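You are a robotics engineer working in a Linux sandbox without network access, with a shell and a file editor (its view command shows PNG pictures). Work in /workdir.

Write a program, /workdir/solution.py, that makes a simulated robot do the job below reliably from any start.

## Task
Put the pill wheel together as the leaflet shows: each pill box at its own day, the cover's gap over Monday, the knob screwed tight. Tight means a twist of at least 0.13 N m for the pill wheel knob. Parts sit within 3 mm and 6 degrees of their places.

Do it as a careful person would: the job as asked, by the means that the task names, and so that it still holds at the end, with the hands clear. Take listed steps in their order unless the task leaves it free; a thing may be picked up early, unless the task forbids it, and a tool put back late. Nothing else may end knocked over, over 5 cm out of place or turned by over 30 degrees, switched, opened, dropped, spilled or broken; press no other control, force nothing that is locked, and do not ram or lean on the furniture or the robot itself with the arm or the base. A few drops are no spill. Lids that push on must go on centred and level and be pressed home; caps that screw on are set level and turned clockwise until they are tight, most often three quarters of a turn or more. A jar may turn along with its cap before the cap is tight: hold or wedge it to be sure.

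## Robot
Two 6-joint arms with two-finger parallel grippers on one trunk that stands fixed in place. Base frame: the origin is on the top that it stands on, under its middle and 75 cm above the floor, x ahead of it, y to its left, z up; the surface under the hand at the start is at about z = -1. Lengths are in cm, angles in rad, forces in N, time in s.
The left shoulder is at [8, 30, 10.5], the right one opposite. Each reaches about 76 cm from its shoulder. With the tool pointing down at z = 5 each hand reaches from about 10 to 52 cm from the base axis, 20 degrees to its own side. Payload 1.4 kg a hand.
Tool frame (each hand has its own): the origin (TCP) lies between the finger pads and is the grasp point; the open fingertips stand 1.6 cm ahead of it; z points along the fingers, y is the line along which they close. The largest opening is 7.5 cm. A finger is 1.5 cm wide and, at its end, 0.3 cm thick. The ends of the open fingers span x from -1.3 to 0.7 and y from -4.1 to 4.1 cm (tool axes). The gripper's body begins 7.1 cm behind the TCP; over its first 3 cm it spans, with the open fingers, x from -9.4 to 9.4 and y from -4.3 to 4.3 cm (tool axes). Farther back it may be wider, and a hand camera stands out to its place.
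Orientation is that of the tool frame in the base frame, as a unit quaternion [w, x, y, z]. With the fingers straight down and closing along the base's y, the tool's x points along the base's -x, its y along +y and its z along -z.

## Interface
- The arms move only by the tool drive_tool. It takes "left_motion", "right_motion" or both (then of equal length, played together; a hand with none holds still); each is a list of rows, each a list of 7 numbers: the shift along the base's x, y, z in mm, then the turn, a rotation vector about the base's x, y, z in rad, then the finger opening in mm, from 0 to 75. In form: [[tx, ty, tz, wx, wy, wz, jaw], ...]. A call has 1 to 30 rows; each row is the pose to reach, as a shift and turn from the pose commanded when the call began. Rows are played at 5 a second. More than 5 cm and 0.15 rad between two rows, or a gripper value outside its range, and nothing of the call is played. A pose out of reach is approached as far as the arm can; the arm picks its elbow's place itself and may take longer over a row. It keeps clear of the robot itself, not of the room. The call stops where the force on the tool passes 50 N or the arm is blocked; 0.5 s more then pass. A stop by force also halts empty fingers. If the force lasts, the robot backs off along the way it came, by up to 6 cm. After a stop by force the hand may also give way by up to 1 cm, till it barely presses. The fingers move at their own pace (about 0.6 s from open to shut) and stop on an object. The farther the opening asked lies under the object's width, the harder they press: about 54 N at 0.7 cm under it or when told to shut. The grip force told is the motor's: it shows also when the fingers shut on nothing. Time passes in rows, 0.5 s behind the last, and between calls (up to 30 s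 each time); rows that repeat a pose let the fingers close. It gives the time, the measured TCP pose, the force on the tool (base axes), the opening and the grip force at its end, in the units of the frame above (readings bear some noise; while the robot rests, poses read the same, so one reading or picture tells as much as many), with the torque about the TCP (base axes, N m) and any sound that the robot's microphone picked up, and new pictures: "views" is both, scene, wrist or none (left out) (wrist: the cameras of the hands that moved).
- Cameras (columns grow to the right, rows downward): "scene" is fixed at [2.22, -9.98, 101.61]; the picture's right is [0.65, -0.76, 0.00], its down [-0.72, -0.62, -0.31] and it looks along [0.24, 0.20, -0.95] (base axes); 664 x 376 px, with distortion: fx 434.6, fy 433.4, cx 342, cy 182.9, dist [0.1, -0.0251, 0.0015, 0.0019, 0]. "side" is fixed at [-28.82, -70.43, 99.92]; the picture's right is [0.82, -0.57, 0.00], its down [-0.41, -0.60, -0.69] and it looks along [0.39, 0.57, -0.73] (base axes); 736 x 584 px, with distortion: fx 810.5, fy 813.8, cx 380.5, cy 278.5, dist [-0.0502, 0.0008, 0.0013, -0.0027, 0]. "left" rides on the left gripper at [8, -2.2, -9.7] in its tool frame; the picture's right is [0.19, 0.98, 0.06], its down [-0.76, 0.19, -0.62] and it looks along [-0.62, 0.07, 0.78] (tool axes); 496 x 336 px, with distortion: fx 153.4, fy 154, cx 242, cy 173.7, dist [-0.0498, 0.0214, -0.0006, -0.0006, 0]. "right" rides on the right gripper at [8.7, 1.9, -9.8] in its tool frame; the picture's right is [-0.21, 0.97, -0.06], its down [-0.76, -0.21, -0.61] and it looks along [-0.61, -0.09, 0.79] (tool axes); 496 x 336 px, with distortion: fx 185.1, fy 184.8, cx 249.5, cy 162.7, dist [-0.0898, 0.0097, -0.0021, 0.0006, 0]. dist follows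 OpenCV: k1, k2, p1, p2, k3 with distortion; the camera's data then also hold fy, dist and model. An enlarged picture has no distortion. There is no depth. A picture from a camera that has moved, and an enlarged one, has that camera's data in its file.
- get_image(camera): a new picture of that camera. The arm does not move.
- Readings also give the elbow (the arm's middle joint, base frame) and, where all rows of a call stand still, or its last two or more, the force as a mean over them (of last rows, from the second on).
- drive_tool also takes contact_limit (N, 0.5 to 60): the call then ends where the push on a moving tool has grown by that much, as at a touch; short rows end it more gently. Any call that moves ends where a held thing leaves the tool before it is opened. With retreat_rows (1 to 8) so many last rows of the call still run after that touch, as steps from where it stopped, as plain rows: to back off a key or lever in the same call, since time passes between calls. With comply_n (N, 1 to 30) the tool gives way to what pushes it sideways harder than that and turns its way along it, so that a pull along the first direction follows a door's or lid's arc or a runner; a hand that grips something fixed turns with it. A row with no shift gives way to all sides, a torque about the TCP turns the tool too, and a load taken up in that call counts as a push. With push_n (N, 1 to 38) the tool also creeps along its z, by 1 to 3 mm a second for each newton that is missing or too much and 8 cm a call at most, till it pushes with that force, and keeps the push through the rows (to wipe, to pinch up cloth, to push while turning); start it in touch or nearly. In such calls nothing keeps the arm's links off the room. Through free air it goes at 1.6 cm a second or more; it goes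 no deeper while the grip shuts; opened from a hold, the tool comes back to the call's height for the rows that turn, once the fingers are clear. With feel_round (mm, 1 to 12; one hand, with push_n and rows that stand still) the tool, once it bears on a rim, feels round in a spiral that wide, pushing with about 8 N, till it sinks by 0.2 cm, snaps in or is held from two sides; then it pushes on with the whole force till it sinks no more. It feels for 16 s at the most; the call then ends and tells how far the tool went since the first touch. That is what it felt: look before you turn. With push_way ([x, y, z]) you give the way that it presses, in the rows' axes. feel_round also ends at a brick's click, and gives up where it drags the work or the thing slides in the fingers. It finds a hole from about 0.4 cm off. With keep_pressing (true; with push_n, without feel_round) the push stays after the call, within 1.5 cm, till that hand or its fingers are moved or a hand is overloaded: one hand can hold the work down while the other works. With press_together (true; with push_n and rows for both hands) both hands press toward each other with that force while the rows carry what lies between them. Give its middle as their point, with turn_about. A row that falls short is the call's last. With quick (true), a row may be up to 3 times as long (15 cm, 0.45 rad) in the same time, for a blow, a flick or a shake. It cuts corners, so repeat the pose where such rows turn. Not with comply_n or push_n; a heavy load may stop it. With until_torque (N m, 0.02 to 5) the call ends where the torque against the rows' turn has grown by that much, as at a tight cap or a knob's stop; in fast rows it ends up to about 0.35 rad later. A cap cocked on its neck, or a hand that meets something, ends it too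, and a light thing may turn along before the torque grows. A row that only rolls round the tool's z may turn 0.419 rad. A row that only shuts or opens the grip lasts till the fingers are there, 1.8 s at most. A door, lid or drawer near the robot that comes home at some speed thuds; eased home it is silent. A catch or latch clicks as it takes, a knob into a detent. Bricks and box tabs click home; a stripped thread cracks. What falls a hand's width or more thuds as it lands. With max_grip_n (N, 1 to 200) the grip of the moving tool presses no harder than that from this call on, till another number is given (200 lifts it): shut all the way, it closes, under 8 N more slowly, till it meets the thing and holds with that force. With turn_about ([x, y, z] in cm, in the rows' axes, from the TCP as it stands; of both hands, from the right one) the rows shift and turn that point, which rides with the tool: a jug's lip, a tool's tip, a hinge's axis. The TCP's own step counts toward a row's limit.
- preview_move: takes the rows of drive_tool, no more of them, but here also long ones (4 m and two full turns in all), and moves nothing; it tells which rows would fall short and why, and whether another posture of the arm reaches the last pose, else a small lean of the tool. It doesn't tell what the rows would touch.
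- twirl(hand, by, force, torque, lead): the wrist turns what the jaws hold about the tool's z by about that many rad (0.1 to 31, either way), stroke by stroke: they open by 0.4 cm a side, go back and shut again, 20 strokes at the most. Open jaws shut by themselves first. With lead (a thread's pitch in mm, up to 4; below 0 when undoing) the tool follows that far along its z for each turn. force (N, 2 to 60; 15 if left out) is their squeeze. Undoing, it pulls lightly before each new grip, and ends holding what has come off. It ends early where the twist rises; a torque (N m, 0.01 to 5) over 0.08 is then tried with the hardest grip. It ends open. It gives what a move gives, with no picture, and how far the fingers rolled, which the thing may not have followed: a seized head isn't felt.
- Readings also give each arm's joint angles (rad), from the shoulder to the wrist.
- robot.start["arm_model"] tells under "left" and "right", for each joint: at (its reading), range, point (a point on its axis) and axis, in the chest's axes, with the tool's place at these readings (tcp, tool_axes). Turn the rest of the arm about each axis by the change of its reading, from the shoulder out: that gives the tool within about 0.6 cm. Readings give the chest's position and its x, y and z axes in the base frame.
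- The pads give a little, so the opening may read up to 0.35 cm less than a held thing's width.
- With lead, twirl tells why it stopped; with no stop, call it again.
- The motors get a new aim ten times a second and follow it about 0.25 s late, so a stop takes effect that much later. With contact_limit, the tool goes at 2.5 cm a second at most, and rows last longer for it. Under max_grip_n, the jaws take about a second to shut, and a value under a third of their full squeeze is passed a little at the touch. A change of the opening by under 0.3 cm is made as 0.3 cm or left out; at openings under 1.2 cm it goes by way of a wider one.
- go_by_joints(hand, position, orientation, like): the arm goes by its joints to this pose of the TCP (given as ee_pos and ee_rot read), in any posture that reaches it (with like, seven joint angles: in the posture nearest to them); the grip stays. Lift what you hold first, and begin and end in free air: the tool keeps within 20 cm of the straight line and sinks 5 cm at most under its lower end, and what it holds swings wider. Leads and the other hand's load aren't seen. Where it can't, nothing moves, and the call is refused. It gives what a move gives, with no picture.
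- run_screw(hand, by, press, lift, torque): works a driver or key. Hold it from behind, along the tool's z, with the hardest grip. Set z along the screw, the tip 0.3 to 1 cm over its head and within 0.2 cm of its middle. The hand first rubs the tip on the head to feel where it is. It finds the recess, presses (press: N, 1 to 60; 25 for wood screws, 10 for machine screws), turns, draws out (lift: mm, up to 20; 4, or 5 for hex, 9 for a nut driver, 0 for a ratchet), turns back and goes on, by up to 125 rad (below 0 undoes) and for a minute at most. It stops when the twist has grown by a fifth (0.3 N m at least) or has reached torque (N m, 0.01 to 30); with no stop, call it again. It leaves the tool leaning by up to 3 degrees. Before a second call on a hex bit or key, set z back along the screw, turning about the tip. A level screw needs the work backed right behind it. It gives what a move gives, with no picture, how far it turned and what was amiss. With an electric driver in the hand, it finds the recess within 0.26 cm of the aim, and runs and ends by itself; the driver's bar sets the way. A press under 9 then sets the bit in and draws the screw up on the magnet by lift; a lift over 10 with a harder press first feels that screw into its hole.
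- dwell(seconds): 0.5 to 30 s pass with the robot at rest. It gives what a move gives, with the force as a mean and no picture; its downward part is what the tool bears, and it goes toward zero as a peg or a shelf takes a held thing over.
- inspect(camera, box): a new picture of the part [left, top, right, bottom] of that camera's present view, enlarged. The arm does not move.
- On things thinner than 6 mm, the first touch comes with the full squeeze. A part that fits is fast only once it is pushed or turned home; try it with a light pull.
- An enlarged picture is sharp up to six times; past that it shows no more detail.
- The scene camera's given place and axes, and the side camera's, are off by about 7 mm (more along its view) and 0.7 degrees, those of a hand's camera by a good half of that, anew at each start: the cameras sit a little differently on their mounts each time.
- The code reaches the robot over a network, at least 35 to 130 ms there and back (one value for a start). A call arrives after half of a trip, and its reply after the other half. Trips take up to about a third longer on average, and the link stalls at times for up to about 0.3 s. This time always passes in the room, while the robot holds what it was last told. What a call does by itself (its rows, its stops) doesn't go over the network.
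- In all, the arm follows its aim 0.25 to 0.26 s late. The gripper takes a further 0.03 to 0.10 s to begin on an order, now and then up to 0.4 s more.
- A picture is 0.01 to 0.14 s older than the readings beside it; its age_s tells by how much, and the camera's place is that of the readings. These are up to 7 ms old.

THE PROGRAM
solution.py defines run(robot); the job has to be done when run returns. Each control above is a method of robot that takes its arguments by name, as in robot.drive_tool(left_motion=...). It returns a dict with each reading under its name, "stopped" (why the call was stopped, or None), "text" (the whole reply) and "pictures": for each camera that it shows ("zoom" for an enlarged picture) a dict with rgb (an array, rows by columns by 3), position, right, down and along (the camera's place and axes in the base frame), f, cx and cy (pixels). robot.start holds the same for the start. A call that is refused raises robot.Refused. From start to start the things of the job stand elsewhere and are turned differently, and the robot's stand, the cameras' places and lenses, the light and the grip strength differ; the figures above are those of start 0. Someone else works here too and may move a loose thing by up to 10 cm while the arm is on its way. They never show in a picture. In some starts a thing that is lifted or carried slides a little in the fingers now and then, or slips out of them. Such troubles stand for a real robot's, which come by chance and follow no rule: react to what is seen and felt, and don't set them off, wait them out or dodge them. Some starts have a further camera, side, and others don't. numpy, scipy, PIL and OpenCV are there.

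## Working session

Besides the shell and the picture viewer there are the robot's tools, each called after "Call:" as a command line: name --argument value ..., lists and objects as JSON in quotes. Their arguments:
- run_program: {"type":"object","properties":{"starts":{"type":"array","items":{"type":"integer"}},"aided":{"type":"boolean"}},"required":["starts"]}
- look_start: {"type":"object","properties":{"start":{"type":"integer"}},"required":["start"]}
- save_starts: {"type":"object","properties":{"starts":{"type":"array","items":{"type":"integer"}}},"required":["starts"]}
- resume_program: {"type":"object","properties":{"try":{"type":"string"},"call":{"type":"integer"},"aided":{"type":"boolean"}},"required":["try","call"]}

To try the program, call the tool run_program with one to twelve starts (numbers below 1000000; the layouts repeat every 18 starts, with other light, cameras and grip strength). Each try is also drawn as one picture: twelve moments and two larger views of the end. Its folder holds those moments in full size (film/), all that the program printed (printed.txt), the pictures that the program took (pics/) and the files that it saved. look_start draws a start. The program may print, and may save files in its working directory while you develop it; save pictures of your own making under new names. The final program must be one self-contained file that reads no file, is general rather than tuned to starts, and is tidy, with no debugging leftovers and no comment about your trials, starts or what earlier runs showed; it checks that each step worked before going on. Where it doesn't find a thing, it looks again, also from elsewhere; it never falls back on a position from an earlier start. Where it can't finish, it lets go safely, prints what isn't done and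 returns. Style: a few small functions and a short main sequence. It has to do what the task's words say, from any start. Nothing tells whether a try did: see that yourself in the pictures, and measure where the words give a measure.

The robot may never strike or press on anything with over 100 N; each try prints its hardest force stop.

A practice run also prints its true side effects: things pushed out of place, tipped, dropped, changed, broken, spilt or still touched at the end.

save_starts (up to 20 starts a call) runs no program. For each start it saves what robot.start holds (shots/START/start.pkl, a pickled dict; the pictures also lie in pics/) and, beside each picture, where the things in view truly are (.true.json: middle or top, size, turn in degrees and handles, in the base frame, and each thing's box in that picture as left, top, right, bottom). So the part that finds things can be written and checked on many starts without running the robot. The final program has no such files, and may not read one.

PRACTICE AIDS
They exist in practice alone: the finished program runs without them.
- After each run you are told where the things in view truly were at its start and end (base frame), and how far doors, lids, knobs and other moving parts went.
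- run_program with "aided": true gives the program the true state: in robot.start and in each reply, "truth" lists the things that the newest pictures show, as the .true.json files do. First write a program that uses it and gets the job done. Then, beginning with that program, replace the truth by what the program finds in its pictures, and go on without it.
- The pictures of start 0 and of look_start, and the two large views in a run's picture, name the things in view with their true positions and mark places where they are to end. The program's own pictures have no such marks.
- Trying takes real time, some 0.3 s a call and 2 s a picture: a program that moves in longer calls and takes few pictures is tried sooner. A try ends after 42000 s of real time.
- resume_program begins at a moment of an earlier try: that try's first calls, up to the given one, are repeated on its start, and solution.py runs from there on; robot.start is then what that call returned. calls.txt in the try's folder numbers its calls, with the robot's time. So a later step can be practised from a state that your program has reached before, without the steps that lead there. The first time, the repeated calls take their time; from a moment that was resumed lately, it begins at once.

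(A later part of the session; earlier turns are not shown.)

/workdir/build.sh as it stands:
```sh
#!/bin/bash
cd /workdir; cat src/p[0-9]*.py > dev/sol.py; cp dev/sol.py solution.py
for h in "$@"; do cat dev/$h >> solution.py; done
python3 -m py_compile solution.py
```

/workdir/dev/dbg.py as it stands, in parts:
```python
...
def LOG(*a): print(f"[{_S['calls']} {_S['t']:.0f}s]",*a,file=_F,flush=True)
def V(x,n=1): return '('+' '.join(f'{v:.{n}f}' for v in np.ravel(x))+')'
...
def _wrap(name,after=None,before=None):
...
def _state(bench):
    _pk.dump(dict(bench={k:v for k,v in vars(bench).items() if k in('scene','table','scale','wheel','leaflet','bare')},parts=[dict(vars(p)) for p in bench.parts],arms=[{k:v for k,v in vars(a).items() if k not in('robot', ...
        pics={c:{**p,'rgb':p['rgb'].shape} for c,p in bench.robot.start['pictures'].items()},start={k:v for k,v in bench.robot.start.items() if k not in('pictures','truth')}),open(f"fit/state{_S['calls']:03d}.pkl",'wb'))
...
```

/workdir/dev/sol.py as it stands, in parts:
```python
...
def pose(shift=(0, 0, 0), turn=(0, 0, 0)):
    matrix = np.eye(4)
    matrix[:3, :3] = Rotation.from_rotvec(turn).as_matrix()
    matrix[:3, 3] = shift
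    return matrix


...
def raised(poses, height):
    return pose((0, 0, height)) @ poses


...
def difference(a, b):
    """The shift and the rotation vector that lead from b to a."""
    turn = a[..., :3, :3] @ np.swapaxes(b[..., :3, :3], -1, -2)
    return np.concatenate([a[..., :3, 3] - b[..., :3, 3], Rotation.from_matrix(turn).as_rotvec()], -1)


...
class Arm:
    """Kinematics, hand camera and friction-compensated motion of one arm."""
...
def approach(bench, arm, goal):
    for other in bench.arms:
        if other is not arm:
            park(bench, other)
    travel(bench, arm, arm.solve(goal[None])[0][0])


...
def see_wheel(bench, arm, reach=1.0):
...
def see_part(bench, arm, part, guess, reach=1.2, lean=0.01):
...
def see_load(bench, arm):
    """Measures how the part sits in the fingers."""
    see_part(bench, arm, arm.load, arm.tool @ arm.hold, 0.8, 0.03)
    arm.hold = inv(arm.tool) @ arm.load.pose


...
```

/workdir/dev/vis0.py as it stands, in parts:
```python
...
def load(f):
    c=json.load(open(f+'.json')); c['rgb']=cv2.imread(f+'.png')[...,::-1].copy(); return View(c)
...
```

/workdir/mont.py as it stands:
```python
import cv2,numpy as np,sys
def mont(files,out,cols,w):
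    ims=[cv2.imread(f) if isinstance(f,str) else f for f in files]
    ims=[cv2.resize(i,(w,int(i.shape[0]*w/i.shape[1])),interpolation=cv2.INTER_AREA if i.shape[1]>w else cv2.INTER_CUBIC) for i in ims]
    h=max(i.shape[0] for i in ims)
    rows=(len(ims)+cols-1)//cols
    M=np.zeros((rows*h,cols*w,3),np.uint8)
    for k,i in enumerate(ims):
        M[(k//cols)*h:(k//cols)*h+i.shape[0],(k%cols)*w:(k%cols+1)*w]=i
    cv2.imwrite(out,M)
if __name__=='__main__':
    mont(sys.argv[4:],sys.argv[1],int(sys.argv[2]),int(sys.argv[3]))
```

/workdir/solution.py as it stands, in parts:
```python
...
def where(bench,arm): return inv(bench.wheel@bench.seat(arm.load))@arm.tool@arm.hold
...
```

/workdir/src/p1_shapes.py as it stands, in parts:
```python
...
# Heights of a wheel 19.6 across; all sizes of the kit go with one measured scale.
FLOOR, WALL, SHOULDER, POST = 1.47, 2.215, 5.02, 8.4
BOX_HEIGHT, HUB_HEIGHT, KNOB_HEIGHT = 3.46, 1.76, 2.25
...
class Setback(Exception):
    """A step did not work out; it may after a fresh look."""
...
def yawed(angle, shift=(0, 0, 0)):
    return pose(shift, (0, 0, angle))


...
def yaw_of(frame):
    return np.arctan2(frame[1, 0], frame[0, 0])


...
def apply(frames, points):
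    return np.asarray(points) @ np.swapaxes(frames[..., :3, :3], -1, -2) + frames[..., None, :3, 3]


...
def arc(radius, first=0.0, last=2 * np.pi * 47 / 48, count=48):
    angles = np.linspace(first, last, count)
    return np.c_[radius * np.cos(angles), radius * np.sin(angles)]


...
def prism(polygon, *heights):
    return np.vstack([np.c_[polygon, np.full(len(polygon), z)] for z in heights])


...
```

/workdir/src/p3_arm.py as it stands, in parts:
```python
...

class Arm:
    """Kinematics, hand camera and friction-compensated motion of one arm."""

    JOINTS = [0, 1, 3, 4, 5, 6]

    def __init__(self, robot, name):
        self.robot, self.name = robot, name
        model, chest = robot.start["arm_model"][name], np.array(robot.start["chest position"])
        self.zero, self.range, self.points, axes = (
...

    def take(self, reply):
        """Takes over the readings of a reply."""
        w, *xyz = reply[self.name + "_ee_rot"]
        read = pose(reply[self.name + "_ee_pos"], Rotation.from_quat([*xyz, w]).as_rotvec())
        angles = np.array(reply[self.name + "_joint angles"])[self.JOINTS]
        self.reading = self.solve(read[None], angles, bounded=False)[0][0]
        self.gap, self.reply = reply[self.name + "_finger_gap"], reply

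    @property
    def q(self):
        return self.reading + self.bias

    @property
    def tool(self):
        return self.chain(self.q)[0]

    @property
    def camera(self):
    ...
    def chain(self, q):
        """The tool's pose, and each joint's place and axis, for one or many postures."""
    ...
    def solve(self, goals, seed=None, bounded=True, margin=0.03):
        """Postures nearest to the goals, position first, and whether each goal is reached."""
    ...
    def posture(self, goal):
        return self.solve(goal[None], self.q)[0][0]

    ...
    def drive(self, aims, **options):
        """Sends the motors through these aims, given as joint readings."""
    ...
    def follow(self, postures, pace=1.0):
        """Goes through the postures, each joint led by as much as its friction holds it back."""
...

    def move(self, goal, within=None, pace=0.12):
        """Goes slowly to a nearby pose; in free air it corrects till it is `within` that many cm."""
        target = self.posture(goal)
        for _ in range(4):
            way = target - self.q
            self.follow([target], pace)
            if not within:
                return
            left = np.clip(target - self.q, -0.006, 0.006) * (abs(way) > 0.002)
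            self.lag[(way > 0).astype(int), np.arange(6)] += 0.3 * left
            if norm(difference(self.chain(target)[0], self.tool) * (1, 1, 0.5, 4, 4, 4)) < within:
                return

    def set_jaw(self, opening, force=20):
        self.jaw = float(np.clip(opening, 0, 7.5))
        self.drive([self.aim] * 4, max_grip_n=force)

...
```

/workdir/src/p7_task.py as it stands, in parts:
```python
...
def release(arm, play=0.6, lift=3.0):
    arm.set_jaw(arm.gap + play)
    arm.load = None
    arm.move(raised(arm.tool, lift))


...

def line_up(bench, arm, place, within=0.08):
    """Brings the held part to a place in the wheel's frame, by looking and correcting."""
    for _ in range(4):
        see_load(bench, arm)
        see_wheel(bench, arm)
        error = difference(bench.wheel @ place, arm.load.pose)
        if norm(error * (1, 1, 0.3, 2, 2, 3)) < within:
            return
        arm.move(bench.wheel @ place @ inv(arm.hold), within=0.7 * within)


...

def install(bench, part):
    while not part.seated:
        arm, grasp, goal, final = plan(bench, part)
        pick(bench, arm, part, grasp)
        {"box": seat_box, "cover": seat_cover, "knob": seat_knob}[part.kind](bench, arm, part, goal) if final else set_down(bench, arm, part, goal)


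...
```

Call:
resume_program --try "008_start9" --call 193

```text
start 9: the program ran to its end; ended at 286 s after 24 calls; force stops 0; side effects: pw thursday is still touched; picture: runs/015_start9/film.png
truly, at the start (base frame, cm): pill wheel base middle [37.5, -11.9, 3.3], turned -83.0 degrees; monday pill box middle [34.3, 0.1, 1.1], turned 172.0 degrees; tuesday pill box middle [33.9, 15.5, 1.1], turned -74.0 degrees; wednesday pill box middle [38.0, -27.6, 1.1], turned 142.0 degrees; thursday pill box middle [26.4, -31.3, 1.1], turned 89.0 degrees; friday pill box middle [39.9, -44.6, 1.1], turned -75.0 degrees; saturday pill box middle [41.9, 5.4, 1.1], turned -10.0 degrees; sunday pill box middle [19.9, -1.7, 1.1], turned 88.0 degrees; pill wheel cover middle [21.4, -47.3, 0.3], turned 54.0 degrees; pill wheel knob middle [27.8, 15.1, 0.5], turned 131.0 degrees; coaster middle [62.5, 27.3, -0.3], turned -71.0 degrees; pill wheel leaflet middle [60.3, -8.6, 12.7], turned -97.0 degrees; medicine box middle [61.7, -55.9, 0.7], turned -102.0 degrees
truly, at the end (base frame, cm): pill wheel base middle [37.5, -11.9, 3.3], turned -83.0 degrees; monday pill box middle [32.8, -12.5, 2.7], turned -173.0 degrees; tuesday pill box middle [34.1, -8.6, 2.7], turned 135.0 degrees; wednesday pill box middle [37.9, -7.2, 2.7], turned 84.0 degrees; thursday pill box middle [41.7, -9.2, 7.6], turned 32.0 degrees; friday pill box middle [39.9, -44.6, 1.1], turned -75.0 degrees; saturday pill box middle [41.9, 5.4, 1.1], turned -10.0 degrees; sunday pill box middle [19.9, -1.7, 1.1], turned 88.0 degrees; pill wheel cover middle [21.4, -47.3, 0.3], turned 54.0 degrees; pill wheel knob middle [27.8, 15.1, 0.5], turned 131.0 degrees; pill wheel leaflet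 middle [60.3, -8.6, 12.7], turned -97.0 degrees; coaster middle [62.5, 27.3, -0.3], turned -71.0 degrees
^^^^^^^^^^^^^^^^^^^^^^^^^^^^^^^^^^^^^^^^^^^^^^^^^
  File "solution.py", line 880, in f
    try: o=g(*a,**k)
           ~^^^^^^^^
  File "solution.py", line 594, in see_part
    raise Setback(f"the {part.name} is not where it should be")
<run_path>.Setback: the Thursday box is not where it should be
```

```bash
cd /workdir && R=$(ls -d runs/* | tail -1); grep -E 'RES|SET|END|Error|!!' $R/log.txt | sed 's/^\[[0-9]* [0-9]*s\] *//'; ls $R/fit/*.pkl
```

```text
SETBACK see_part the Thursday box is not where it should be share 0.48
SETBACK see_part the Thursday box is not where it should be share 0.42
RES Thu 0 IN  (1.3 -0.1) (7 0 5) (2 0 9) (2 -1 5) | (5 -4 2 -11 -9) - -
SETBACK see_part the Thursday box is not where it should be share 0.46
END real 37
runs/015_start9/fit/state193.pkl
```

```bash
cd /workdir && R=runs/015_start9; tail -22 $R/log.txt | grep -v File | head -3 | cut -c1-130; grep -E 'see|wheel' $R/log.txt | tail -14 | head -10| cut -c1-130; tail -9 $R/joints.txt; python3 mont.py v/a.jpg 3 520 $(ls $R/fit/*.jpg | tail -6)
```

```text
    _run=lambda robot: _go(_restore(robot))
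                       ~~~^^^^^^^^^^^^^^^^^
    for part in b.boxes[3:]: install(b,part)
[197 258s]   see Thu 0.96 d (-0.1 0.4 0.2 -0.0 0.3 -0.1) z (-0.50)
[201 264s]   see Thu 0.99 d (0.0 0.6 0.3 0.5 0.1 0.5) z (1.20)
[203 269s]   see Thu 0.98 d (-0.0 -0.0 0.0 -0.2 -0.0 -0.1) seat (-0.7 1.9 46.8 -0.3 0.3 1.0)
[204 269s]   wheel 0.87 d (-0.6 0.5 -0.7 -0.4 -0.1 0.1) load (-0.6 0.7 47.5 0.1 0.2 0.9)
[206 272s]   wheel 0.89 d (0.9 -0.4 0.2 0.5 0.0 -0.4) load (6.3 2.1 13.2 -0.5 -7.7 0.2)
[209 276s]   see Thu 0.55 d (0.9 -4.0 -2.3 -9.1 -6.8 -2.8) seat (4.8 -3.9 1.7 -11.5 -8.8 -1.9)
[211 277s] SETBACK see_part the Thursday box is not where it should be share 0.48
[213 280s]   wheel 0.87 d (-1.1 0.9 -0.2 -0.3 0.1 0.5) load (2.5 -2.7 5.8 0.1 -0.5 -0.5)
[214 280s] SETBACK see_part the Thursday box is not where it should be share 0.42
[217 286s] SETBACK see_part the Thursday box is not where it should be share 0.46
200 r 6 moved (3.9 -23.5 -49.2 66.4 1.5 0.1) lead (-4.3 -27.9 -12.4 10.6 -2.0 1.3) F (-0.1 -1.2 -2.5) (0.00 -0.08 0.01)
202 r 15 moved (474.8 592.0 -987.1 387.0 -4.8 1459.5) lead (-1.2 11.5 13.9 -12.3 9.5 4.3) F (1.3 0.3 2.7) (0.03 0.09 0.07)
205 r 11 moved (-5.4 -122.6 334.0 -353.4 -17.2 14.7) lead (-9.0 -27.4 16.4 -14.5 -16.3 5.1) F (6.5 3.2 0.9) (-0.13 0.04 0.04)
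207 r 4 moved (-7.0 7.3 21.4 -29.1 -6.1 -2.3) lead (-9.3 12.4 23.2 -21.7 -18.7 -12.6) F (0.1 1.8 2.2) (-0.12 0.00 -0.09)
208 r 4 moved (-0.3 0.1 -0.6 0.5 -0.0 -0.3) lead (-9.0 12.3 23.8 -22.2 -18.6 -12.3) F (0.5 1.0 2.7) (-0.10 0.04 -0.05)
210 r 4 moved (-3.5 -39.2 50.1 -29.7 -5.4 -4.4) lead (-8.8 -22.6 21.5 -8.3 -13.7 -11.2) F (5.9 3.9 1.2) (-0.07 0.07 -0.08)
212 r 12 moved (7.7 163.7 -253.0 239.8 22.7 6.2) lead (5.8 17.6 -12.3 4.5 11.3 11.1) F (-7.1 -4.7 -1.9) (0.10 -0.06 0.03)
215 r 4 moved (1.1 2.3 -4.4 4.0 4.0 -0.6) lead (4.7 15.3 -7.9 0.5 7.3 11.8) F (-5.9 -3.0 0.6) (0.09 0.00 0.04)
216 r 12 moved (-1.6 -11.0 -160.6 171.3 -2.7 -1.6) lead (0.6 -26.0 -20.4 10.6 1.8 2.1) F (0.2 -0.2 -4.2) (0.06 -0.04 0.01)
```

View /workdir/v/a.jpg

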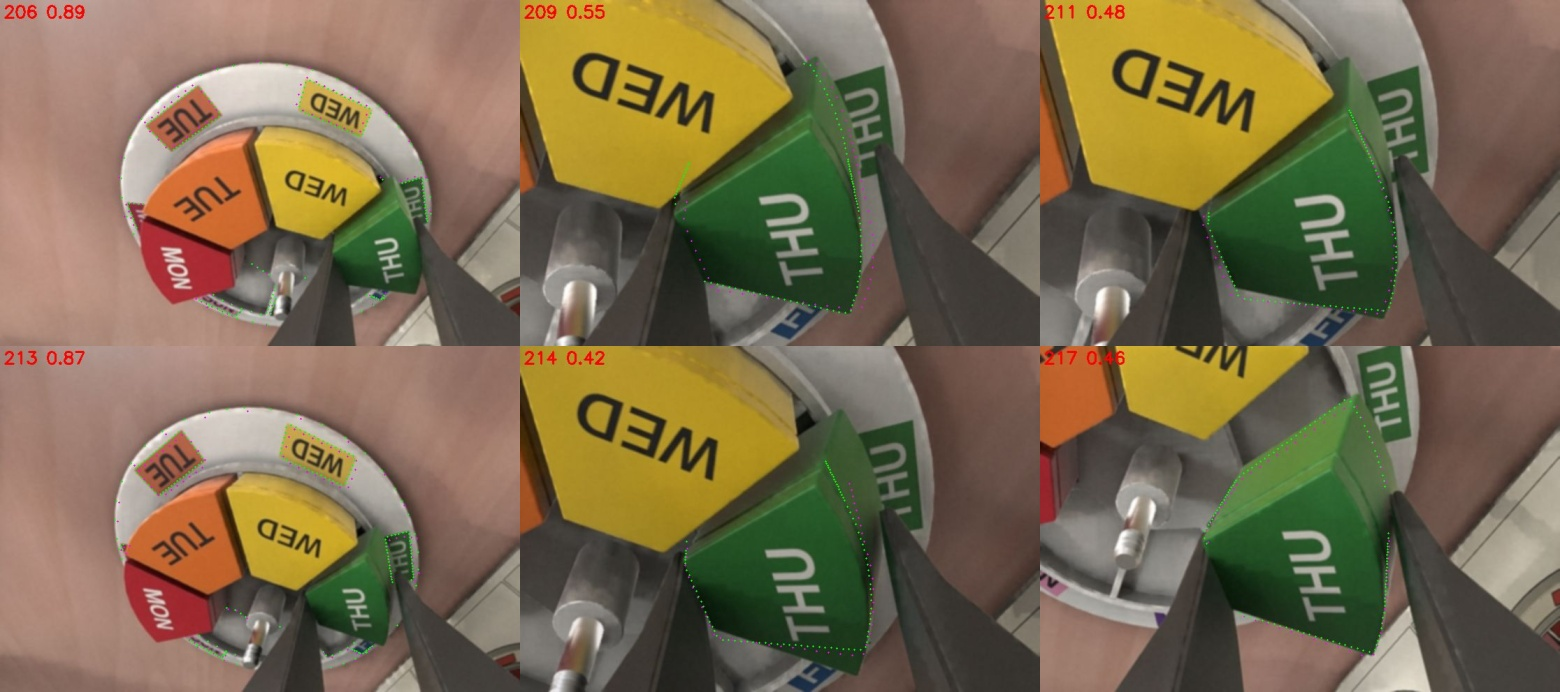

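```bash
cd /workdir; cd dev && cat > t_read.py <<'EOF'
from sol import *
import pickle
class R: pass
D=[];E=[];C=[]
for st in range(38):
    r=R();r.start=pickle.load(open(f'../shots/{st}/start.pkl','rb'))
    for n in('left','right'):
        a=Arm(r,n); ang=np.array(r.start[n+'_joint angles'])[a.JOINTS]
        D.append((a.reading-ang)*1000); E.append((a.zero-ang)*1000)
print(np.std(D,0).round(2),np.mean(D,0).round(2),np.std(E,0).round(2))
print(r.start['arm_model']['left']); print({k:v for k,v in r.start['pictures']['left'].items() if k!='rgb'}); print(r.start['left_ee_rot'],r.start['left_ee_pos'],r.start['left_joint angles'])
EOF
python3 t_read.py; ls ../runs/005_start0 ../runs/006_start3; cat x0.py | head -40
```

```text
[0.66 1.17 1.75 1.4  0.6  0.9 ] [ 0.33 -0.09 -0.12  0.06  0.27  0.55] [0.51 0.54 0.54 0.58 0.49 0.57]
{'at': [0.011, 0.43354, 0.0, 1.32942, 1.38003, 1.56032, 0.01169], 'range': [[-2.58309, 3.01942], [-1.53589, 2.05949], [0.0, 0.0], [0.03491, 3.05433], [-1.53589, 1.53589], [0.03491, 3.10669], [-2.05949, 2.05949]], 'point': [[6.0, 30.0, -4.09], [8.0, 29.98, 0.0], [8.0, 29.98, 0.0], [19.09, 29.85, 23.96], [44.28, 29.57, 25.17], [48.22, 29.53, 17.77], [44.27, 29.54, 14.24]], 'axis': [[0.0, 0.0, -1.0], [0.011, 0.9999, 0.0], [0.0, 0.0, 0.0], [0.011, 0.9999, 0.0], [0.011, 0.9999, 0.0], [0.9999, -0.011, -0.0013], [0.0015, 0.0105, 0.9999]], 'slides': [False, False, False, False, False, False, False], 'tcp': [39.85, 29.4, 1.15], 'tool_axes': [[-1.0, -0.0006, 0.0015], [-0.0006, 0.9999, -0.0105], [-0.0015, -0.0105, -0.9999]]}
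{'position': array([31.82, 27.95, 21.36]), 'right': array([-0.249 ,  0.9665, -0.0631]), 'down': array([0.7235, 0.2289, 0.6513]), 'along': array([ 0.6439,  0.1166, -0.7561]), 'f': 159.6, 'cx': 244.6, 'cy': 157.9, 'fy': 159.9, 'dist': array([-0.0318,  0.0033, -0.0002, -0.0011,  0.    ]), 'model': 'radial', 'age_s': 0.023}
[-0.001, 0.0, 1.0, -0.005] [39.86, 29.4, 11.67] [0.01, 0.433, 0.0, 1.33, 1.381, 1.56, 0.012]
../runs/005_start0:
calls.txt
film
film.png
log.pkl
pics
printed.txt
solution.py

../runs/006_start3:
calls.txt
film
film.png
pics
printed.txt
solution.py
import numpy as np, pickle, time
from scipy.spatial.transform import Rotation as Rot
LOG=[]
class X:
    def __init__(s,robot):
        s.r=robot; s.last=robot.start; LOG.append(('start',None,robot.start))
    def pose(s,h):
        q=s.last[h+'_ee_rot']
        return np.array(s.last[h+'_ee_pos']),Rot.from_quat([*q[1:],q[0]])
    def drive(s,tag,**k):
        k.setdefault('views','none')
        r=s.r.drive_tool(**k); s.last=r; LOG.append((tag,k,r)); return r
    def rel(s,h,d,w=(0,0,0),jaw=75,tag='rel',hold=0,step=3,**k):
        d=np.array(d,float);w=np.array(w,float)
        n=int(max(1,np.ceil(np.linalg.norm(d)/step),np.ceil(np.linalg.norm(w)/.14)))
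        rows=[[*(d*10*i/n),*(w*i/n),jaw] for i in range(1,n+1)]
        rows+=[rows[-1]]*hold
        return s.drive(tag,**{h+'_motion':[[float(x) for x in r] for r in rows]},**k)
    def go(s,h,p,R,jaw=75,tag='go',**k):
        p0,R0=s.pose(h)
        return s.rel(h,np.array(p)-p0,(R*R0.inv()).as_rotvec(),jaw,tag,**k)
    def pic(s,c,tag='pic'):
        r=s.r.get_image(camera=c); LOG.append((tag,c,{**s.last,**r})); return r
    def zoom(s,c,box,tag='zoom'):
        r=s.r.inspect(camera=c,box=[int(b) for b in box]); LOG.append((tag,c,{**s.last,**r})); return r
    def zoom_at(s,c,p,rad,tag='zoom',pic=None):
        pic=pic or s.r.start['pictures'][c]
        v=np.array(p)-pic['position']; z=v@pic['along']
        u=pic['cx']+pic['f']*(v@pic['right'])/z; w=pic['cy']+pic['f']*(v@pic['down'])/z; r=pic['f']*rad/z
        H,W=pic['rgb'].shape[:2]
        return s.zoom(c,[max(0,u-r),max(0,w-r),min(W,u+r),min(H,w+r)],tag)
    def save(s):
        pickle.dump(LOG,open('log.pkl','wb'))
def down(yaw,tilt=0,tdir=0):
    t=Rot.from_rotvec(np.radians(tilt)*np.array([np.sin(np.radians(tdir)),-np.cos(np.radians(tdir)),0]))
    return t*Rot.from_euler('z',yaw,degrees=True)*Rot.from_quat([0,1,0,0])
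```

```bash
cd /workdir && R=runs/013_start9; for c in $(grep RES $R/log.txt | sed 's/^\[\([0-9]*\) .*/\1/'); do echo -n "$(grep "^\[$c .*RES" $R/log.txt | cut -d' ' -f4-6) "; grep "^$c " $R/joints.txt | sed 's/) (.*/)/'; done; tail -5 $R/joints.txt | cut -c1-130
```

```text
Thu 0 out 229 r 5 moved (-1.1 8.9 -1.3 2.4 0.2 0.5) lead (1.9 23.9 1.7 -0.2 -1.2 -1.3) F (0.9 0.3 2.9)
Thu 1 IN 245 r 5 moved (-2.9 17.3 0.5 -2.1 -0.4 -0.4) lead (3.9 21.5 -2.1 4.9 -0.6 0.3) F (-1.7 -1.1 0.9)
Thu 2 IN 262 r 5 moved (1.9 21.9 -0.0 -1.9 0.5 -0.1) lead (-0.2 17.3 -2.3 1.3 -1.1 0.9) F (-3.8 -1.7 1.3)
Thu 3 IN 293 r 6 moved (2.6 25.7 -1.3 -0.1 1.3 0.5) lead (-0.1 18.7 -1.2 2.1 -2.2 0.3) F (-1.1 -1.0 0.6)
Fri 0 out 321 r 5 moved (0.7 15.9 0.7 -3.0 2.6 1.2) lead (2.3 24.6 -3.9 10.6 -3.7 -0.6) F (-2.4 -0.9 1.8)
Fri 1 IN 346 r 5 moved (1.1 14.0 1.3 -2.7 -1.5 -1.4) lead (-2.2 24.0 -7.2 7.0 0.0 2.3) F (-1.0 -0.4 1.5)
Fri 2 IN 358 r 6 moved (-0.1 23.4 -3.5 -0.9 -2.7 -1.5) lead (-0.5 20.2 -2.6 7.1 1.1 1.5) F (-3.3 -0.7 -0.1)
Fri 3 IN 382 r 5 moved (1.5 17.6 -0.5 -3.1 0.8 0.4) lead (-3.0 22.7 -5.0 9.4 -2.3 -0.9) F (-2.8 -0.7 0.7)
Sat 0 out 411 r 5 moved (-2.6 20.7 -0.7 0.3 -0.4 -0.6) lead (1.1 24.4 -5.2 6.9 -0.3 0.1) F (-1.4 -0.9 1.2)
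Sat 1 out 437 r 6 moved (1.3 22.5 -0.3 0.0 -0.5 1.4) lead (0.7 26.5 -5.3 0.1 0.2 -1.9) F (-3.8 -1.7 1.1)
Sat 2 IN 471 r 5 moved (-0.1 19.5 -0.7 -0.4 0.2 -0.1) lead (3.9 19.7 -4.4 1.7 -0.2 -0.4) F (-0.8 -0.7 0.6)
Sat 3 IN 478 r 5 moved (1.1 21.2 0.5 -6.6 3.0 1.3) lead (2.9 20.6 -5.7 7.8 -3.9 -2.6) F (-1.5 -0.4 0.9)
Sun 0 out 520 r 6 moved (1.8 21.2 0.5 0.4 -3.1 1.3) lead (-3.0 27.0 -7.1 1.0 2.7 -2.5) F (-4.3 -2.0 1.3)
Sun 1 out 533 r 6 moved (-1.7 23.0 -5.0 3.7 -0.4 -1.9) lead (3.4 25.3 -1.2 -1.8 -0.4 0.9) F (-1.9 -0.5 3.0)
Sun 2 out 560 r 6 moved (-0.8 23.2 -2.1 3.3 0.1 0.8) lead (2.5 25.7 -4.6 1.3 -1.0 -1.5) F (-1.9 -1.7 2.1)
Sun 3 out 565 r 5 moved (-2.6 20.4 -2.0 2.6 -4.9 -0.5) lead (4.4 25.0 -4.3 2.2 4.0 -0.6) F (-2.7 -1.2 1.9)
Sun 4 out 586 r 5 moved (1.0 18.1 -1.4 2.1 -1.0 0.8) lead (2.4 24.3 -4.8 -2.1 0.4 -1.9) F (-4.7 -1.7 2.3)
Sun 5 out 604 r 6 moved (0.6 18.3 3.2 -2.7 -0.9 0.4) lead (-3.4 29.8 -9.3 3.3 0.8 -1.5) F (-1.5 -0.5 2.5)
Sun 6 out 614 r 5 moved (0.2 17.0 0.6 -0.3 0.2 0.1) lead (-2.1 27.4 -6.4 1.6 -0.7 -1.2) F (-1.5 -0.2 2.3)
Sun 7 out 622 r 5 moved (-2.4 17.4 1.2 -1.4 0.3 -0.6) lead (0.7 25.3 -6.3 2.9 -0.8 -0.4) F (-1.1 0.1 2.0)
622 r 5 moved (-2.4 17.4 1.2 -1.4 0.3 -0.6) lead (0.7 25.3 -6.3 2.9 -0.8 -0.4) F (-1.1 0.1 2.0) (-0.02 0.01 -0.03)
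623 r 7 moved (-0.6 -21.9 -49.5 71.4 0.0 -0.6) lead (-1.2 -20.3 -29.1 16.2 -0.6 -0.5) F (-0.1 0.3 -3.2) (0.03 -0.03 0.00)
624 r 8 moved (5.0 4.8 65.2 -79.4 3.9 5.2) lead (5.1 21.1 30.6 -43.6 9.1 8.9) F (5.2 1.0 11.1) (0.01 0.26 0.03)
626 r 4 moved (0.2 0.3 22.0 -40.3 -4.6 2.2) lead (4.9 20.8 8.5 -3.4 13.6 6.7) F (-0.1 -0.9 3.9) (0.03 0.03 0.01)
627 r 9 moved (-2.2 -31.9 -80.3 110.0 -3.2 -2.2) lead (0.5 -19.3 -27.3 15.7 2.7 1.1) F (0.0 -0.2 -3.7) (0.07 -0.03 0.01)
```

```bash
cd /workdir && python3 - <<'EOF'
p='src/p3_arm.py'; s=open(p).read()
old=s[s.index('    def take(self'):s.index('    @property\n    def q(')]
new='''    def take(self, reply):
        """Takes over a reply; the joint angles are refined by the pose read with them."""
        w, *xyz = reply[self.name + "_ee_rot"]
        read = pose(reply[self.name + "_ee_pos"], Rotation.from_quat([*xyz, w]).as_rotvec())
        angles = np.array(reply[self.name + "_joint angles"])[self.JOINTS]
        tool, places, axes = self.chain(angles)
        weights = np.repeat([0.04, 0.6], 3)
        slopes = np.c_[np.cross(axes, tool[:3, 3] - places), axes] * weights
        self.reading = angles + np.linalg.solve(slopes @ slopes.T + np.eye(6) / 1e0, slopes @ (difference(read, tool) * weights))
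        self.gap, self.reply = reply[self.name + "_finger_gap"], reply

'''.replace(' / 1e0','')
open(p,'w').write(s.replace(old,new))
EOF
cat > dev/e1.py <<'EOF'
def trim(arm,goal):
    q=arm.q; J=[1,3,4]
    for _ in range(3):
        tool,places,axes=arm.chain(q); at=(tool@arm.hold)[:3,3]
        q[J]+=np.linalg.solve(np.cross(axes[J],at-places[J]).T,goal-at)
    return q
def _go(b):
    arm=b.arms[1]; rng=np.random.default_rng(0); arm.hold=pose((0,0,3))
    for spot in ((40,-30),(26,-30)):
        base=pose((*spot,7),(0,np.pi,0))
        approach(b,arm,raised(base,1.5))
        for mode in (0,1,2,3):
            arm.lag=np.array([[-4.5,-25,-22,-11,-12,-8],[4.5,19,15,13,12,12]])/1000
            N=[];E=[]
            for i in range(7):
                arm.move(raised(base,1.5)); arm.move(base)
                goal=(base@arm.hold)[:3,3]+(*rng.normal(0,.1,2),-.4); tr=[]
                for k in range(10):
                    way=(trim(arm,goal)-arm.q)*[0,0,0,1,1,0]; tr.append(V(way[3:5]*1000))
                    way[abs(way)<.0013]=0
                    if not way.any(): break
                    t=arm.q+way; s=np.sign(way)
                    if mode==0: arm.follow([t],.12)
                    else:
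                        s=abs(s) if mode!=2 else s
                        c=arm.lag.mean(0); L=lambda s:np.where(s==0,c,np.where(s>0,arm.lag[1],arm.lag[0]))
                        r=t-arm.bias; A=[r-.008*s+L(-s)]*2+([r-.004*s+L(s)] if mode!=3 else [])+[r+L(s)]*3
                        arm.drive(A)
                    left=np.clip(t-arm.q,-.006,.006)*(s!=0); E.append(np.where(s!=0,left,np.nan)[3:5])
                    arm.lag[(s>0).astype(int),np.arange(6)]+=.6*left
                N.append(k)
                if i>4: LOG('    ',*tr)
            LOG(spot,mode,N,'rms',V(np.sqrt(np.nanmean(np.square(E),0))*1000),V(arm.lag[:,3:5]*1000))
EOF
./build.sh dbg.py resume.py e1.py
```

```text
(no output)
```

Call:
resume_program --try "008_start9" --call 193

```text
start 9: the program ran to its end; ended at 828 s after 343 calls; force stops 0; side effects: none; picture: runs/016_start9/film.png
truly, at the start (base frame, cm): pill wheel base middle [37.5, -11.9, 3.3], turned -83.0 degrees; monday pill box middle [34.3, 0.1, 1.1], turned 172.0 degrees; tuesday pill box middle [33.9, 15.5, 1.1], turned -74.0 degrees; wednesday pill box middle [38.0, -27.6, 1.1], turned 142.0 degrees; thursday pill box middle [26.4, -31.3, 1.1], turned 89.0 degrees; friday pill box middle [39.9, -44.6, 1.1], turned -75.0 degrees; saturday pill box middle [41.9, 5.4, 1.1], turned -10.0 degrees; sunday pill box middle [19.9, -1.7, 1.1], turned 88.0 degrees; pill wheel cover middle [21.4, -47.3, 0.3], turned 54.0 degrees; pill wheel knob middle [27.8, 15.1, 0.5], turned 131.0 degrees; coaster middle [62.5, 27.3, -0.3], turned -71.0 degrees; pill wheel leaflet middle [60.3, -8.6, 12.7], turned -97.0 degrees; medicine box middle [61.7, -55.9, 0.7], turned -102.0 degrees
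truly, at the end (base frame, cm): pill wheel base middle [37.5, -11.9, 3.3], turned -83.0 degrees; monday pill box middle [32.8, -12.5, 2.7], turned -173.0 degrees; tuesday pill box middle [34.1, -8.6, 2.7], turned 135.0 degrees; wednesday pill box middle [37.9, -7.2, 2.7], turned 84.0 degrees; thursday pill box middle [26.4, -31.3, 1.1], turned 89.0 degrees; friday pill box middle [39.9, -44.6, 1.1], turned -75.0 degrees; saturday pill box middle [41.9, 5.4, 1.1], turned -10.0 degrees; sunday pill box middle [19.9, -1.7, 1.1], turned 88.0 degrees; pill wheel cover middle [21.4, -47.3, 0.3], turned 54.0 degrees; pill wheel knob middle [27.8, 15.1, 0.5], turned 131.0 degrees; pill wheel leaflet middle [60.3, -8.6, 12.7], turned -97.0 degrees; medicine box middle [61.7, -55.9, 0.7], turned -102.0 degrees
```

```bash
cd /workdir && cat $(ls -d runs/* | tail -1)/log.txt | sed 's/^\[[0-9]* [0-9]*s\] *//'
```

```text
(-0.9 -0.8)
(1.8 3.2) (-0.9 0.9)
(40, -30) 0 [9, 6, 4, 4, 3, 0, 1] rms (2.6 1.6) (-7.1 -10.9 7.6 10.6)
(-5.9 0.7) (-4.1 4.8) (-0.8 0.4)
(-1.3 7.8) (-0.7 1.9) (-1.2 1.3) (-0.9 -2.8) (-1.1 -3.3) (-1.4 -5.5) (1.1 0.4)
(40, -30) 1 [3, 6, 9, 1, 7, 2, 6] rms (2.9 2.1) (-11.0 -12.0 9.4 9.5)
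(-10.7 -7.0) (1.3 -2.0) (-0.1 -0.3)
(0.5 -2.7) (0.5 2.5) (-0.2 -1.4) (0.1 0.6)
(40, -30) 2 [4, 1, 9, 8, 4, 2, 3] rms (2.6 1.5) (-9.8 -11.9 10.3 9.6)
(-0.1 -3.4) (-0.2 2.5) (-0.1 1.7) (0.1 0.1)
(1.4 -1.2) (-3.4 1.5) (-1.2 -1.6) (0.4 -0.0)
(40, -30) 3 [5, 1, 5, 1, 4, 3, 3] rms (1.7 2.0) (-11.0 -12.0 3.5 9.2)
(-12.8 -10.5) (-4.2 -2.8) (1.4 0.2) (-0.6 -1.8) (0.9 -0.2)
(-8.2 14.3) (5.3 5.4) (2.7 -1.1) (1.9 -0.1) (-3.3 0.7) (-1.1 1.0)
(26, -30) 0 [2, 4, 9, 2, 4, 4, 5] rms (3.2 2.1) (-11.4 -12.6 9.7 9.7)
(-6.8 6.1) (0.4 5.1) (2.1 0.0) (-1.8 -1.5) (2.6 -1.1) (-1.8 -0.8) (-4.9 3.6) (-1.1 -1.0)
(-8.2 3.6) (-1.4 5.3) (0.3 -1.3)
(26, -30) 1 [2, 3, 6, 1, 6, 7, 2] rms (2.2 1.9) (-11.0 -12.0 5.8 11.2)
(-8.1 -6.4) (0.6 -1.9) (-0.4 3.1) (-0.4 0.2)
(-4.9 2.9) (1.3 3.5) (1.1 1.1)
(26, -30) 2 [2, 5, 2, 3, 9, 3, 2] rms (3.1 2.1) (-8.4 -13.3 14.2 15.3)
(-2.6 3.3) (-2.0 -3.8) (3.5 -2.9) (1.6 -1.0) (5.1 3.3) (-4.8 3.3) (2.8 0.2) (-1.0 2.6) (0.7 0.7)
(-4.3 1.2) (1.5 0.0) (-3.1 4.6) (-5.0 -0.1) (0.6 1.5) (1.9 0.1) (-0.4 2.8) (1.7 1.6) (2.0 -1.4) (5.0 0.3)
(26, -30) 3 [1, 3, 3, 1, 3, 8, 9] rms (3.1 1.7) (-11.0 -12.0 18.9 12.6)
END real 328
```

```bash
cd /workdir && python3 - <<'EOF'
p='src/p3_arm.py'; s=open(p).read()
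old=s[s.index('    def move(self'):s.index('    def set_jaw')]
new='''    def settle(self, target, learning):
        """Goes slowly to a posture in free air, and learns from how far each joint falls short."""
        way = target - self.q
        self.follow([target], SLOW)
        short = np.clip(target - self.q, -0.006, 0.006) * (abs(way) > 0.001)
        self.lag[(way > 0).astype(int), np.arange(6)] += learning * short

    def move(self, goal, within=None):
        """Goes slowly to a nearby pose; in free air it corrects till it is `within` that many cm."""
        target = self.posture(goal)
        if not within:
            return self.follow([target], SLOW)
        for _ in range(4):
            self.settle(target, 0.35)
            if norm(difference(self.chain(target)[0], self.tool) * (1, 1, 0.6, 6, 6, 12)) < within:
                return

    def reach_for(self, point):
        """The posture that brings the load to a point by the shoulder and the wrist's two bends alone."""
        q, joints = self.q, [1, 3, 4]
        for _ in range(3):
            tool, places, axes = self.chain(q)
            load = (tool @ self.hold)[:3, 3]
            q[joints] += np.linalg.solve(np.cross(axes[joints], load - places[joints]).T, point - load)
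        return q

    def trim(self, point):
        """Bends the wrist till the shoulder alone would lower the load onto the point."""
        for _ in range(12):
            way = (self.reach_for(point) - self.q) * (0, 0, 0, 1, 1, 0)
            way[abs(way) < 0.0014] = 0
            if not way.any():
                return
            self.settle(self.q + way, 0.5)

'''
s=s.replace(old,new).replace('class Arm:','SLOW = 0.12  # share of the full pace\n\n\nclass Arm:')
open(p,'w').write(s)
p='src/p7_task.py'; s=open(p).read()
old=s[s.index('def line_up'):s.index('def install')]
new='''def insert(bench, arm, seat, mouth, clear):
    """Lowers the held part from `clear` over its seat till it is past the seat's mouth, trying round about."""
    approach(bench, arm, bench.wheel @ raised(seat, clear) @ inv(arm.hold))
    see_load(bench, arm)
    see_wheel(bench, arm, 2.0)
    for attempt in range(10):
        arm.move(bench.wheel @ raised(seat, mouth + 0.5) @ inv(arm.hold), within=0.25)
        see_load(bench, arm)
        aside = arc(0.05 * np.sqrt(max(0, attempt - 1)), 2.4 * attempt, count=1)
        way = apply(seat, prism(aside, mouth, mouth - 0.5, mouth - 0.85))
        for _ in range(2):
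            see_wheel(bench, arm)
            arm.trim(apply(bench.wheel, way)[0])
        over = arm.q
        entered, inside = (arm.reach_for(point) for point in apply(bench.wheel, way[1:]))
        arm.follow([over + (entered - over) * (0, 1, 0, 0, 0, 0), inside], SLOW / 2)
        see_load(bench, arm)
        see_wheel(bench, arm)
        if (inv(bench.wheel @ seat) @ arm.load.pose)[2, 3] < mouth - 0.3:
            return
        arm.follow([over], SLOW)
    raise Setback(f"the {arm.load.name} does not go into its seat")


def seat_box(bench, arm, box, goal):
    seat = bench.seat(box)
    insert(bench, arm, seat, (WALL - FLOOR) * bench.scale, 4.5)
    release(arm)
    see_wheel(bench, arm)
    see_part(bench, arm, box, bench.wheel @ seat, lean=0.1)
    box.seated = True


def seat_cover(bench, arm, cover, goal):
    seat = bench.seat(cover)
    insert(bench, arm, seat, (POST - SHOULDER) * bench.scale, 4.5)
    for height in (1.2, -0.1):
        arm.move(bench.wheel @ raised(seat, height) @ inv(arm.hold))
        see_load(bench, arm)
        see_wheel(bench, arm)
    release(arm, 1.2, 4)
    see_wheel(bench, arm)
    see_part(bench, arm, cover, bench.wheel @ seat, lean=0.1)
    cover.seated = True


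def seat_knob(bench, arm, knob, goal):
    seat = bench.seat(knob) @ yawed(yaw_of(inv(bench.wheel) @ goal))
    insert(bench, arm, seat, (POST - SHOULDER - HUB_HEIGHT) * bench.scale, 2.8)
    knob.seated = True


'''
open(p,'w').write(s.replace(old,new))
p='src/p1_shapes.py'; s=open(p).read(); open(p,'w').write(s.replace('5.02, 8.4','5.02, 8.0'))
EOF
cat >> dev/dbg.py <<'EOF'
_wrap('insert',lambda o,b,bench,arm,*a:(LOG('INSERTED',arm.load.name,_S['calls']-b),_state(bench)),lambda *a:_S['calls'])
EOF
cat > dev/e1.py <<'EOF'
def _go(b):
    for part in b.parts: install(b,part)
EOF
./build.sh dbg.py resume.py e1.py
```

```text
(no output)
```

Call:
resume_program --try "008_start9" --call 193

```text
start 9: the program ran to its end; ended at 552 s after 241 calls; force stops 0; side effects: pw knob is still touched; picture: runs/017_start9/film.png
truly, at the start (base frame, cm): pill wheel base middle [37.5, -11.9, 3.3], turned -83.0 degrees; monday pill box middle [34.3, 0.1, 1.1], turned 172.0 degrees; tuesday pill box middle [33.9, 15.5, 1.1], turned -74.0 degrees; wednesday pill box middle [38.0, -27.6, 1.1], turned 142.0 degrees; thursday pill box middle [26.4, -31.3, 1.1], turned 89.0 degrees; friday pill box middle [39.9, -44.6, 1.1], turned -75.0 degrees; saturday pill box middle [41.9, 5.4, 1.1], turned -10.0 degrees; sunday pill box middle [19.9, -1.7, 1.1], turned 88.0 degrees; pill wheel cover middle [21.4, -47.3, 0.3], turned 54.0 degrees; pill wheel knob middle [27.8, 15.1, 0.5], turned 131.0 degrees; coaster middle [62.5, 27.3, -0.3], turned -71.0 degrees; pill wheel leaflet middle [60.3, -8.6, 12.7], turned -97.0 degrees; medicine box middle [61.7, -55.9, 0.7], turned -102.0 degrees
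truly, at the end (base frame, cm): pill wheel base middle [37.5, -11.9, 3.3], turned -83.0 degrees; monday pill box middle [32.8, -12.5, 2.7], turned -173.0 degrees; tuesday pill box middle [34.1, -8.6, 2.7], turned 135.0 degrees; wednesday pill box middle [37.9, -7.2, 2.7], turned 84.0 degrees; thursday pill box middle [41.4, -9.4, 2.7], turned 33.0 degrees; friday pill box middle [41.9, -13.4, 2.7], turned -19.0 degrees; saturday pill box middle [39.0, -16.3, 2.7], turned -71.0 degrees; sunday pill box middle [35.0, -15.9, 2.7], turned -122.0 degrees; pill wheel cover middle [37.7, -11.9, 5.2], turned -173.0 degrees; pill wheel knob middle [38.0, -11.7, 8.3], turned -16.0 degrees; pill wheel leaflet middle [60.3, -8.6, 12.7], turned -97.0 degrees
~~~^^^^^^^^^^^^^^^^^^^^^^^^^^^^^^^^^^^^^^^^^^^^^^^^^^^^^^
  File "solution.py", line 905, in f
    try: o=g(*a,**k)
           ~^^^^^^^^
  File "solution.py", line 622, in see_part
    raise Setback(f"the {part.name} is not where it should be")
<run_path>.Setback: the knob is not where it should be
```

```bash
cd /workdir && cat $(ls -d runs/* | tail -1)/log.txt | grep -E 'load|INS|PLAN|SET|END|!!|kno|picked' | sed 's/^\[\([0-9]*\) [0-9]*s\] */\1 /; s/ d ([^)]*)//' | cut -c1-140
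```

```text
193 PLAN Thursday box right from (26.4 -31.3 -0.5) lean (0) w (3.9) to (42.0 -8.9 1.4) True
203 picked gap 3.85 grip 18.6 hold (-0.2 0.2 -0.8 -0.4 0.3 -0.7)
206 wheel 0.89 load (1.0 -1.3 51.6 0.1 -1.4 0.7)
209 wheel 0.92 load (1.3 -1.9 12.7 0.1 0.7 -0.8)
219 wheel 0.92 load (1.8 1.4 13.4 1.0 0.5 -0.8)
223 wheel 0.96 load (0.9 0.6 5.6 0.8 1.6 -0.7)
228 wheel 0.92 load (0.2 -1.3 14.2 -0.2 -0.8 -0.1)
236 wheel 0.93 load (1.2 0.6 14.6 0.3 -1.0 -0.1)
244 wheel 0.93 load (1.0 0.6 5.6 0.5 -0.0 0.0)
248 wheel 0.91 load (1.0 -0.8 11.9 -0.2 -0.2 -0.4)
249 wheel 0.94 load (1.0 -0.8 12.0 -0.2 -0.2 -0.4)
252 wheel 0.94 load (-0.4 -0.4 -0.3 0.3 1.5 -0.4)
252 INSERTED Thursday box 49
256 PLAN Friday box right from (39.9 -44.6 -0.5) lean (10) w (3.9) to (42.5 -12.9 1.4) True
266 picked gap 3.85 grip 18.6 hold (2.4 0.0 -0.8 -0.4 0.5 -0.3)
269 wheel 0.90 load (-3.2 3.3 50.9 -0.1 -0.7 -0.4)
272 wheel 0.85 load (-1.7 0.3 11.2 0.1 0.0 0.4)
276 wheel 0.88 load (0.5 0.8 11.3 0.0 -0.5 0.4)
279 wheel 0.81 load (-0.4 -0.8 2.7 -1.4 0.4 0.7)
279 INSERTED Friday box 13
283 PLAN Saturday box right from (41.9 5.4 -0.5) lean (10) w (3.9) to (39.8 -15.7 1.3) True
294 picked gap 3.89 grip 19.3 hold (1.0 0.1 0.1 -0.9 1.2 -0.2)
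297 wheel 0.92 load (-3.5 -1.0 42.3 -0.6 -0.2 0.6)
300 wheel 0.79 load (0.4 -0.6 10.3 -0.0 0.9 -0.0)
302 wheel 0.78 load (0.3 0.4 10.2 0.1 0.9 -0.0)
307 wheel 0.80 load (0.5 -0.0 0.1 -0.4 -0.6 0.2)
307 INSERTED Saturday box 13
311 PLAN Sunday box right from (19.9 -1.7 -0.5) lean (0) w (3.9) to (35.7 -15.3 1.3) True
323 picked gap 3.85 grip 17.9 hold (-2.2 0.5 3.7 -1.4 -1.1 -0.5)
327 wheel 0.99 load (-1.4 1.2 45.2 0.7 0.2 0.3)
330 wheel 1.00 load (0.1 -2.3 12.3 -0.8 -0.5 -0.2)
338 wheel 1.00 load (-1.1 1.1 11.6 0.0 -0.4 -0.2)
341 wheel 1.00 load (0.1 -0.0 1.4 -1.1 -1.7 -0.0)
341 INSERTED Sunday box 18
345 PLAN cover right from (21.6 -47.0 -0.5) lean (0) w (3.8) to (38.0 -11.4 4.6) True
353 picked gap 3.56 grip 18.7 hold (-1.0 0.1 -0.7 -0.1 -0.4 -0.1)
357 wheel 0.90 load (1.6 0.2 44.3 -0.3 0.3 0.0)
360 wheel 0.91 load (1.2 -0.0 32.4 -0.1 0.1 0.1)
366 wheel 0.90 load (-0.3 -0.0 32.3 -0.1 0.5 0.1)
369 wheel 0.89 load (-0.2 0.2 19.9 0.7 -1.2 0.2)
369 INSERTED cover 16
372 wheel 0.91 load (0.7 0.3 12.9 0.1 0.1 0.2)
375 wheel 0.91 load (0.9 0.0 0.5 0.0 0.4 0.1)
379 PLAN knob right from (27.8 15.1 -0.5) lean (0) w (2.9) to (38.1 -11.5 8.0) True
381 see kno 0.83 z (0.41)
384 see kno 0.83 z (0.31)
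391 see kno 0.68 z (1.73)
391 picked gap 3.02 grip 19.6 hold (3.0 0.5 -3.1 -0.9 0.9 -1.1)
394 see kno 0.64 seat (-0.8 0.4 29.0 0.2 0.5 -179.3)
395 wheel 0.83 load (0.3 -0.4 29.0 0.5 0.5 -179.2)
397 see kno 0.64 seat (0.6 -0.1 18.6 -0.3 0.2 179.1)
398 wheel 0.83 load (0.6 0.6 19.0 0.1 0.0 179.1)
408 wheel 0.82 load (-1.0 0.6 18.7 0.6 0.0 179.0)
413 see kno 0.60 seat (-0.6 0.1 14.4 -1.9 -0.9 179.2)
414 wheel 0.83 load (-0.7 0.5 15.2 -1.8 -0.7 179.1)
417 see kno 0.72 seat (-2.3 0.5 15.6 2.5 -1.4 179.3)
418 wheel 0.85 load (-2.6 0.4 14.8 2.2 -1.4 179.2)
424 wheel 0.83 load (0.0 -1.2 15.1 1.3 -0.7 179.3)
430 see kno 0.64 seat (-0.7 -0.7 13.3 1.3 -1.3 179.0)
431 wheel 0.84 load (-0.5 -0.7 14.1 1.2 -1.3 179.1)
434 SETBACK see_part the knob is not where it should be share 0.52
    {"box": seat_box, "cover": seat_cover, "knob": seat_knob}[part.kind](bench, arm, part, goal) if final else set_down(bench, arm, part, go
  File "solution.py", line 854, in seat_knob
    see_load(bench, arm)
  File "solution.py", line 628, in see_load
    see_part(bench, arm, arm.load, arm.tool @ arm.hold, 0.8, 0.03)
<run_path>.Setback: the knob is not where it should be
434 END real 331
```

```bash
cd /workdir; R=runs/017_start9; python3 mont.py v/a.jpg 3 520 $R/fit/{377,384,391,394,395,413}.jpg; grep -E "^\[(381|384|391|394|397|413|434)" $R/log.txt | head -9| cut -c1-130
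```

```text
[381 488s]   see kno 0.83 d (4.1 4.7 4.1 -0.1 0.1 21.8) z (0.41)
[384 495s]   see kno 0.83 d (1.4 -0.4 -1.1 0.1 -0.1 0.8) z (0.31)
[391 505s]   see kno 0.68 d (2.0 -1.5 2.5 -1.0 -0.7 1.1) z (1.73)
[391 505s]   picked gap 3.02 grip 19.6 hold (3.0 0.5 -3.1 -0.9 0.9 -1.1)
[394 512s]   see kno 0.64 d (0.3 0.0 -0.4 -0.2 0.3 0.9) seat (-0.8 0.4 29.0 0.2 0.5 -179.3)
[397 514s]   see kno 0.64 d (-0.5 -0.1 0.6 0.0 0.3 -1.1) seat (0.6 -0.1 18.6 -0.3 0.2 179.1)
[413 532s]   see kno 0.60 d (-0.0 -0.0 -0.2 -0.2 0.8 0.1) seat (-0.6 0.1 14.4 -1.9 -0.9 179.2)
[434 552s] SETBACK see_part the knob is not where it should be share 0.52
[434 552s] Traceback (most recent call last):[ WARN:0@0.007] global loadsave.cpp:275 findDecoder imread_('runs/017_start9/fit/377.jpg'): can't open/read file: check file path/integrity
Traceback (most recent call last):
  File "/workdir/mont.py", line 12, in <module>
    mont(sys.argv[4:],sys.argv[1],int(sys.argv[2]),int(sys.argv[3]))
    ~~~~^^^^^^^^^^^^^^^^^^^^^^^^^^^^^^^^^^^^^^^^^^^^^^^^^^^^^^^^^^^^
  File "/workdir/mont.py", line 4, in mont
    ims=[cv2.resize(i,(w,int(i.shape[0]*w/i.shape[1])),interpolation=cv2.INTER_AREA if i.shape[1]>w else cv2.INTER_CUBIC) for i in ims]
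                             ^^^^^^^
AttributeError: 'NoneType' object has no attribute 'shape'
```

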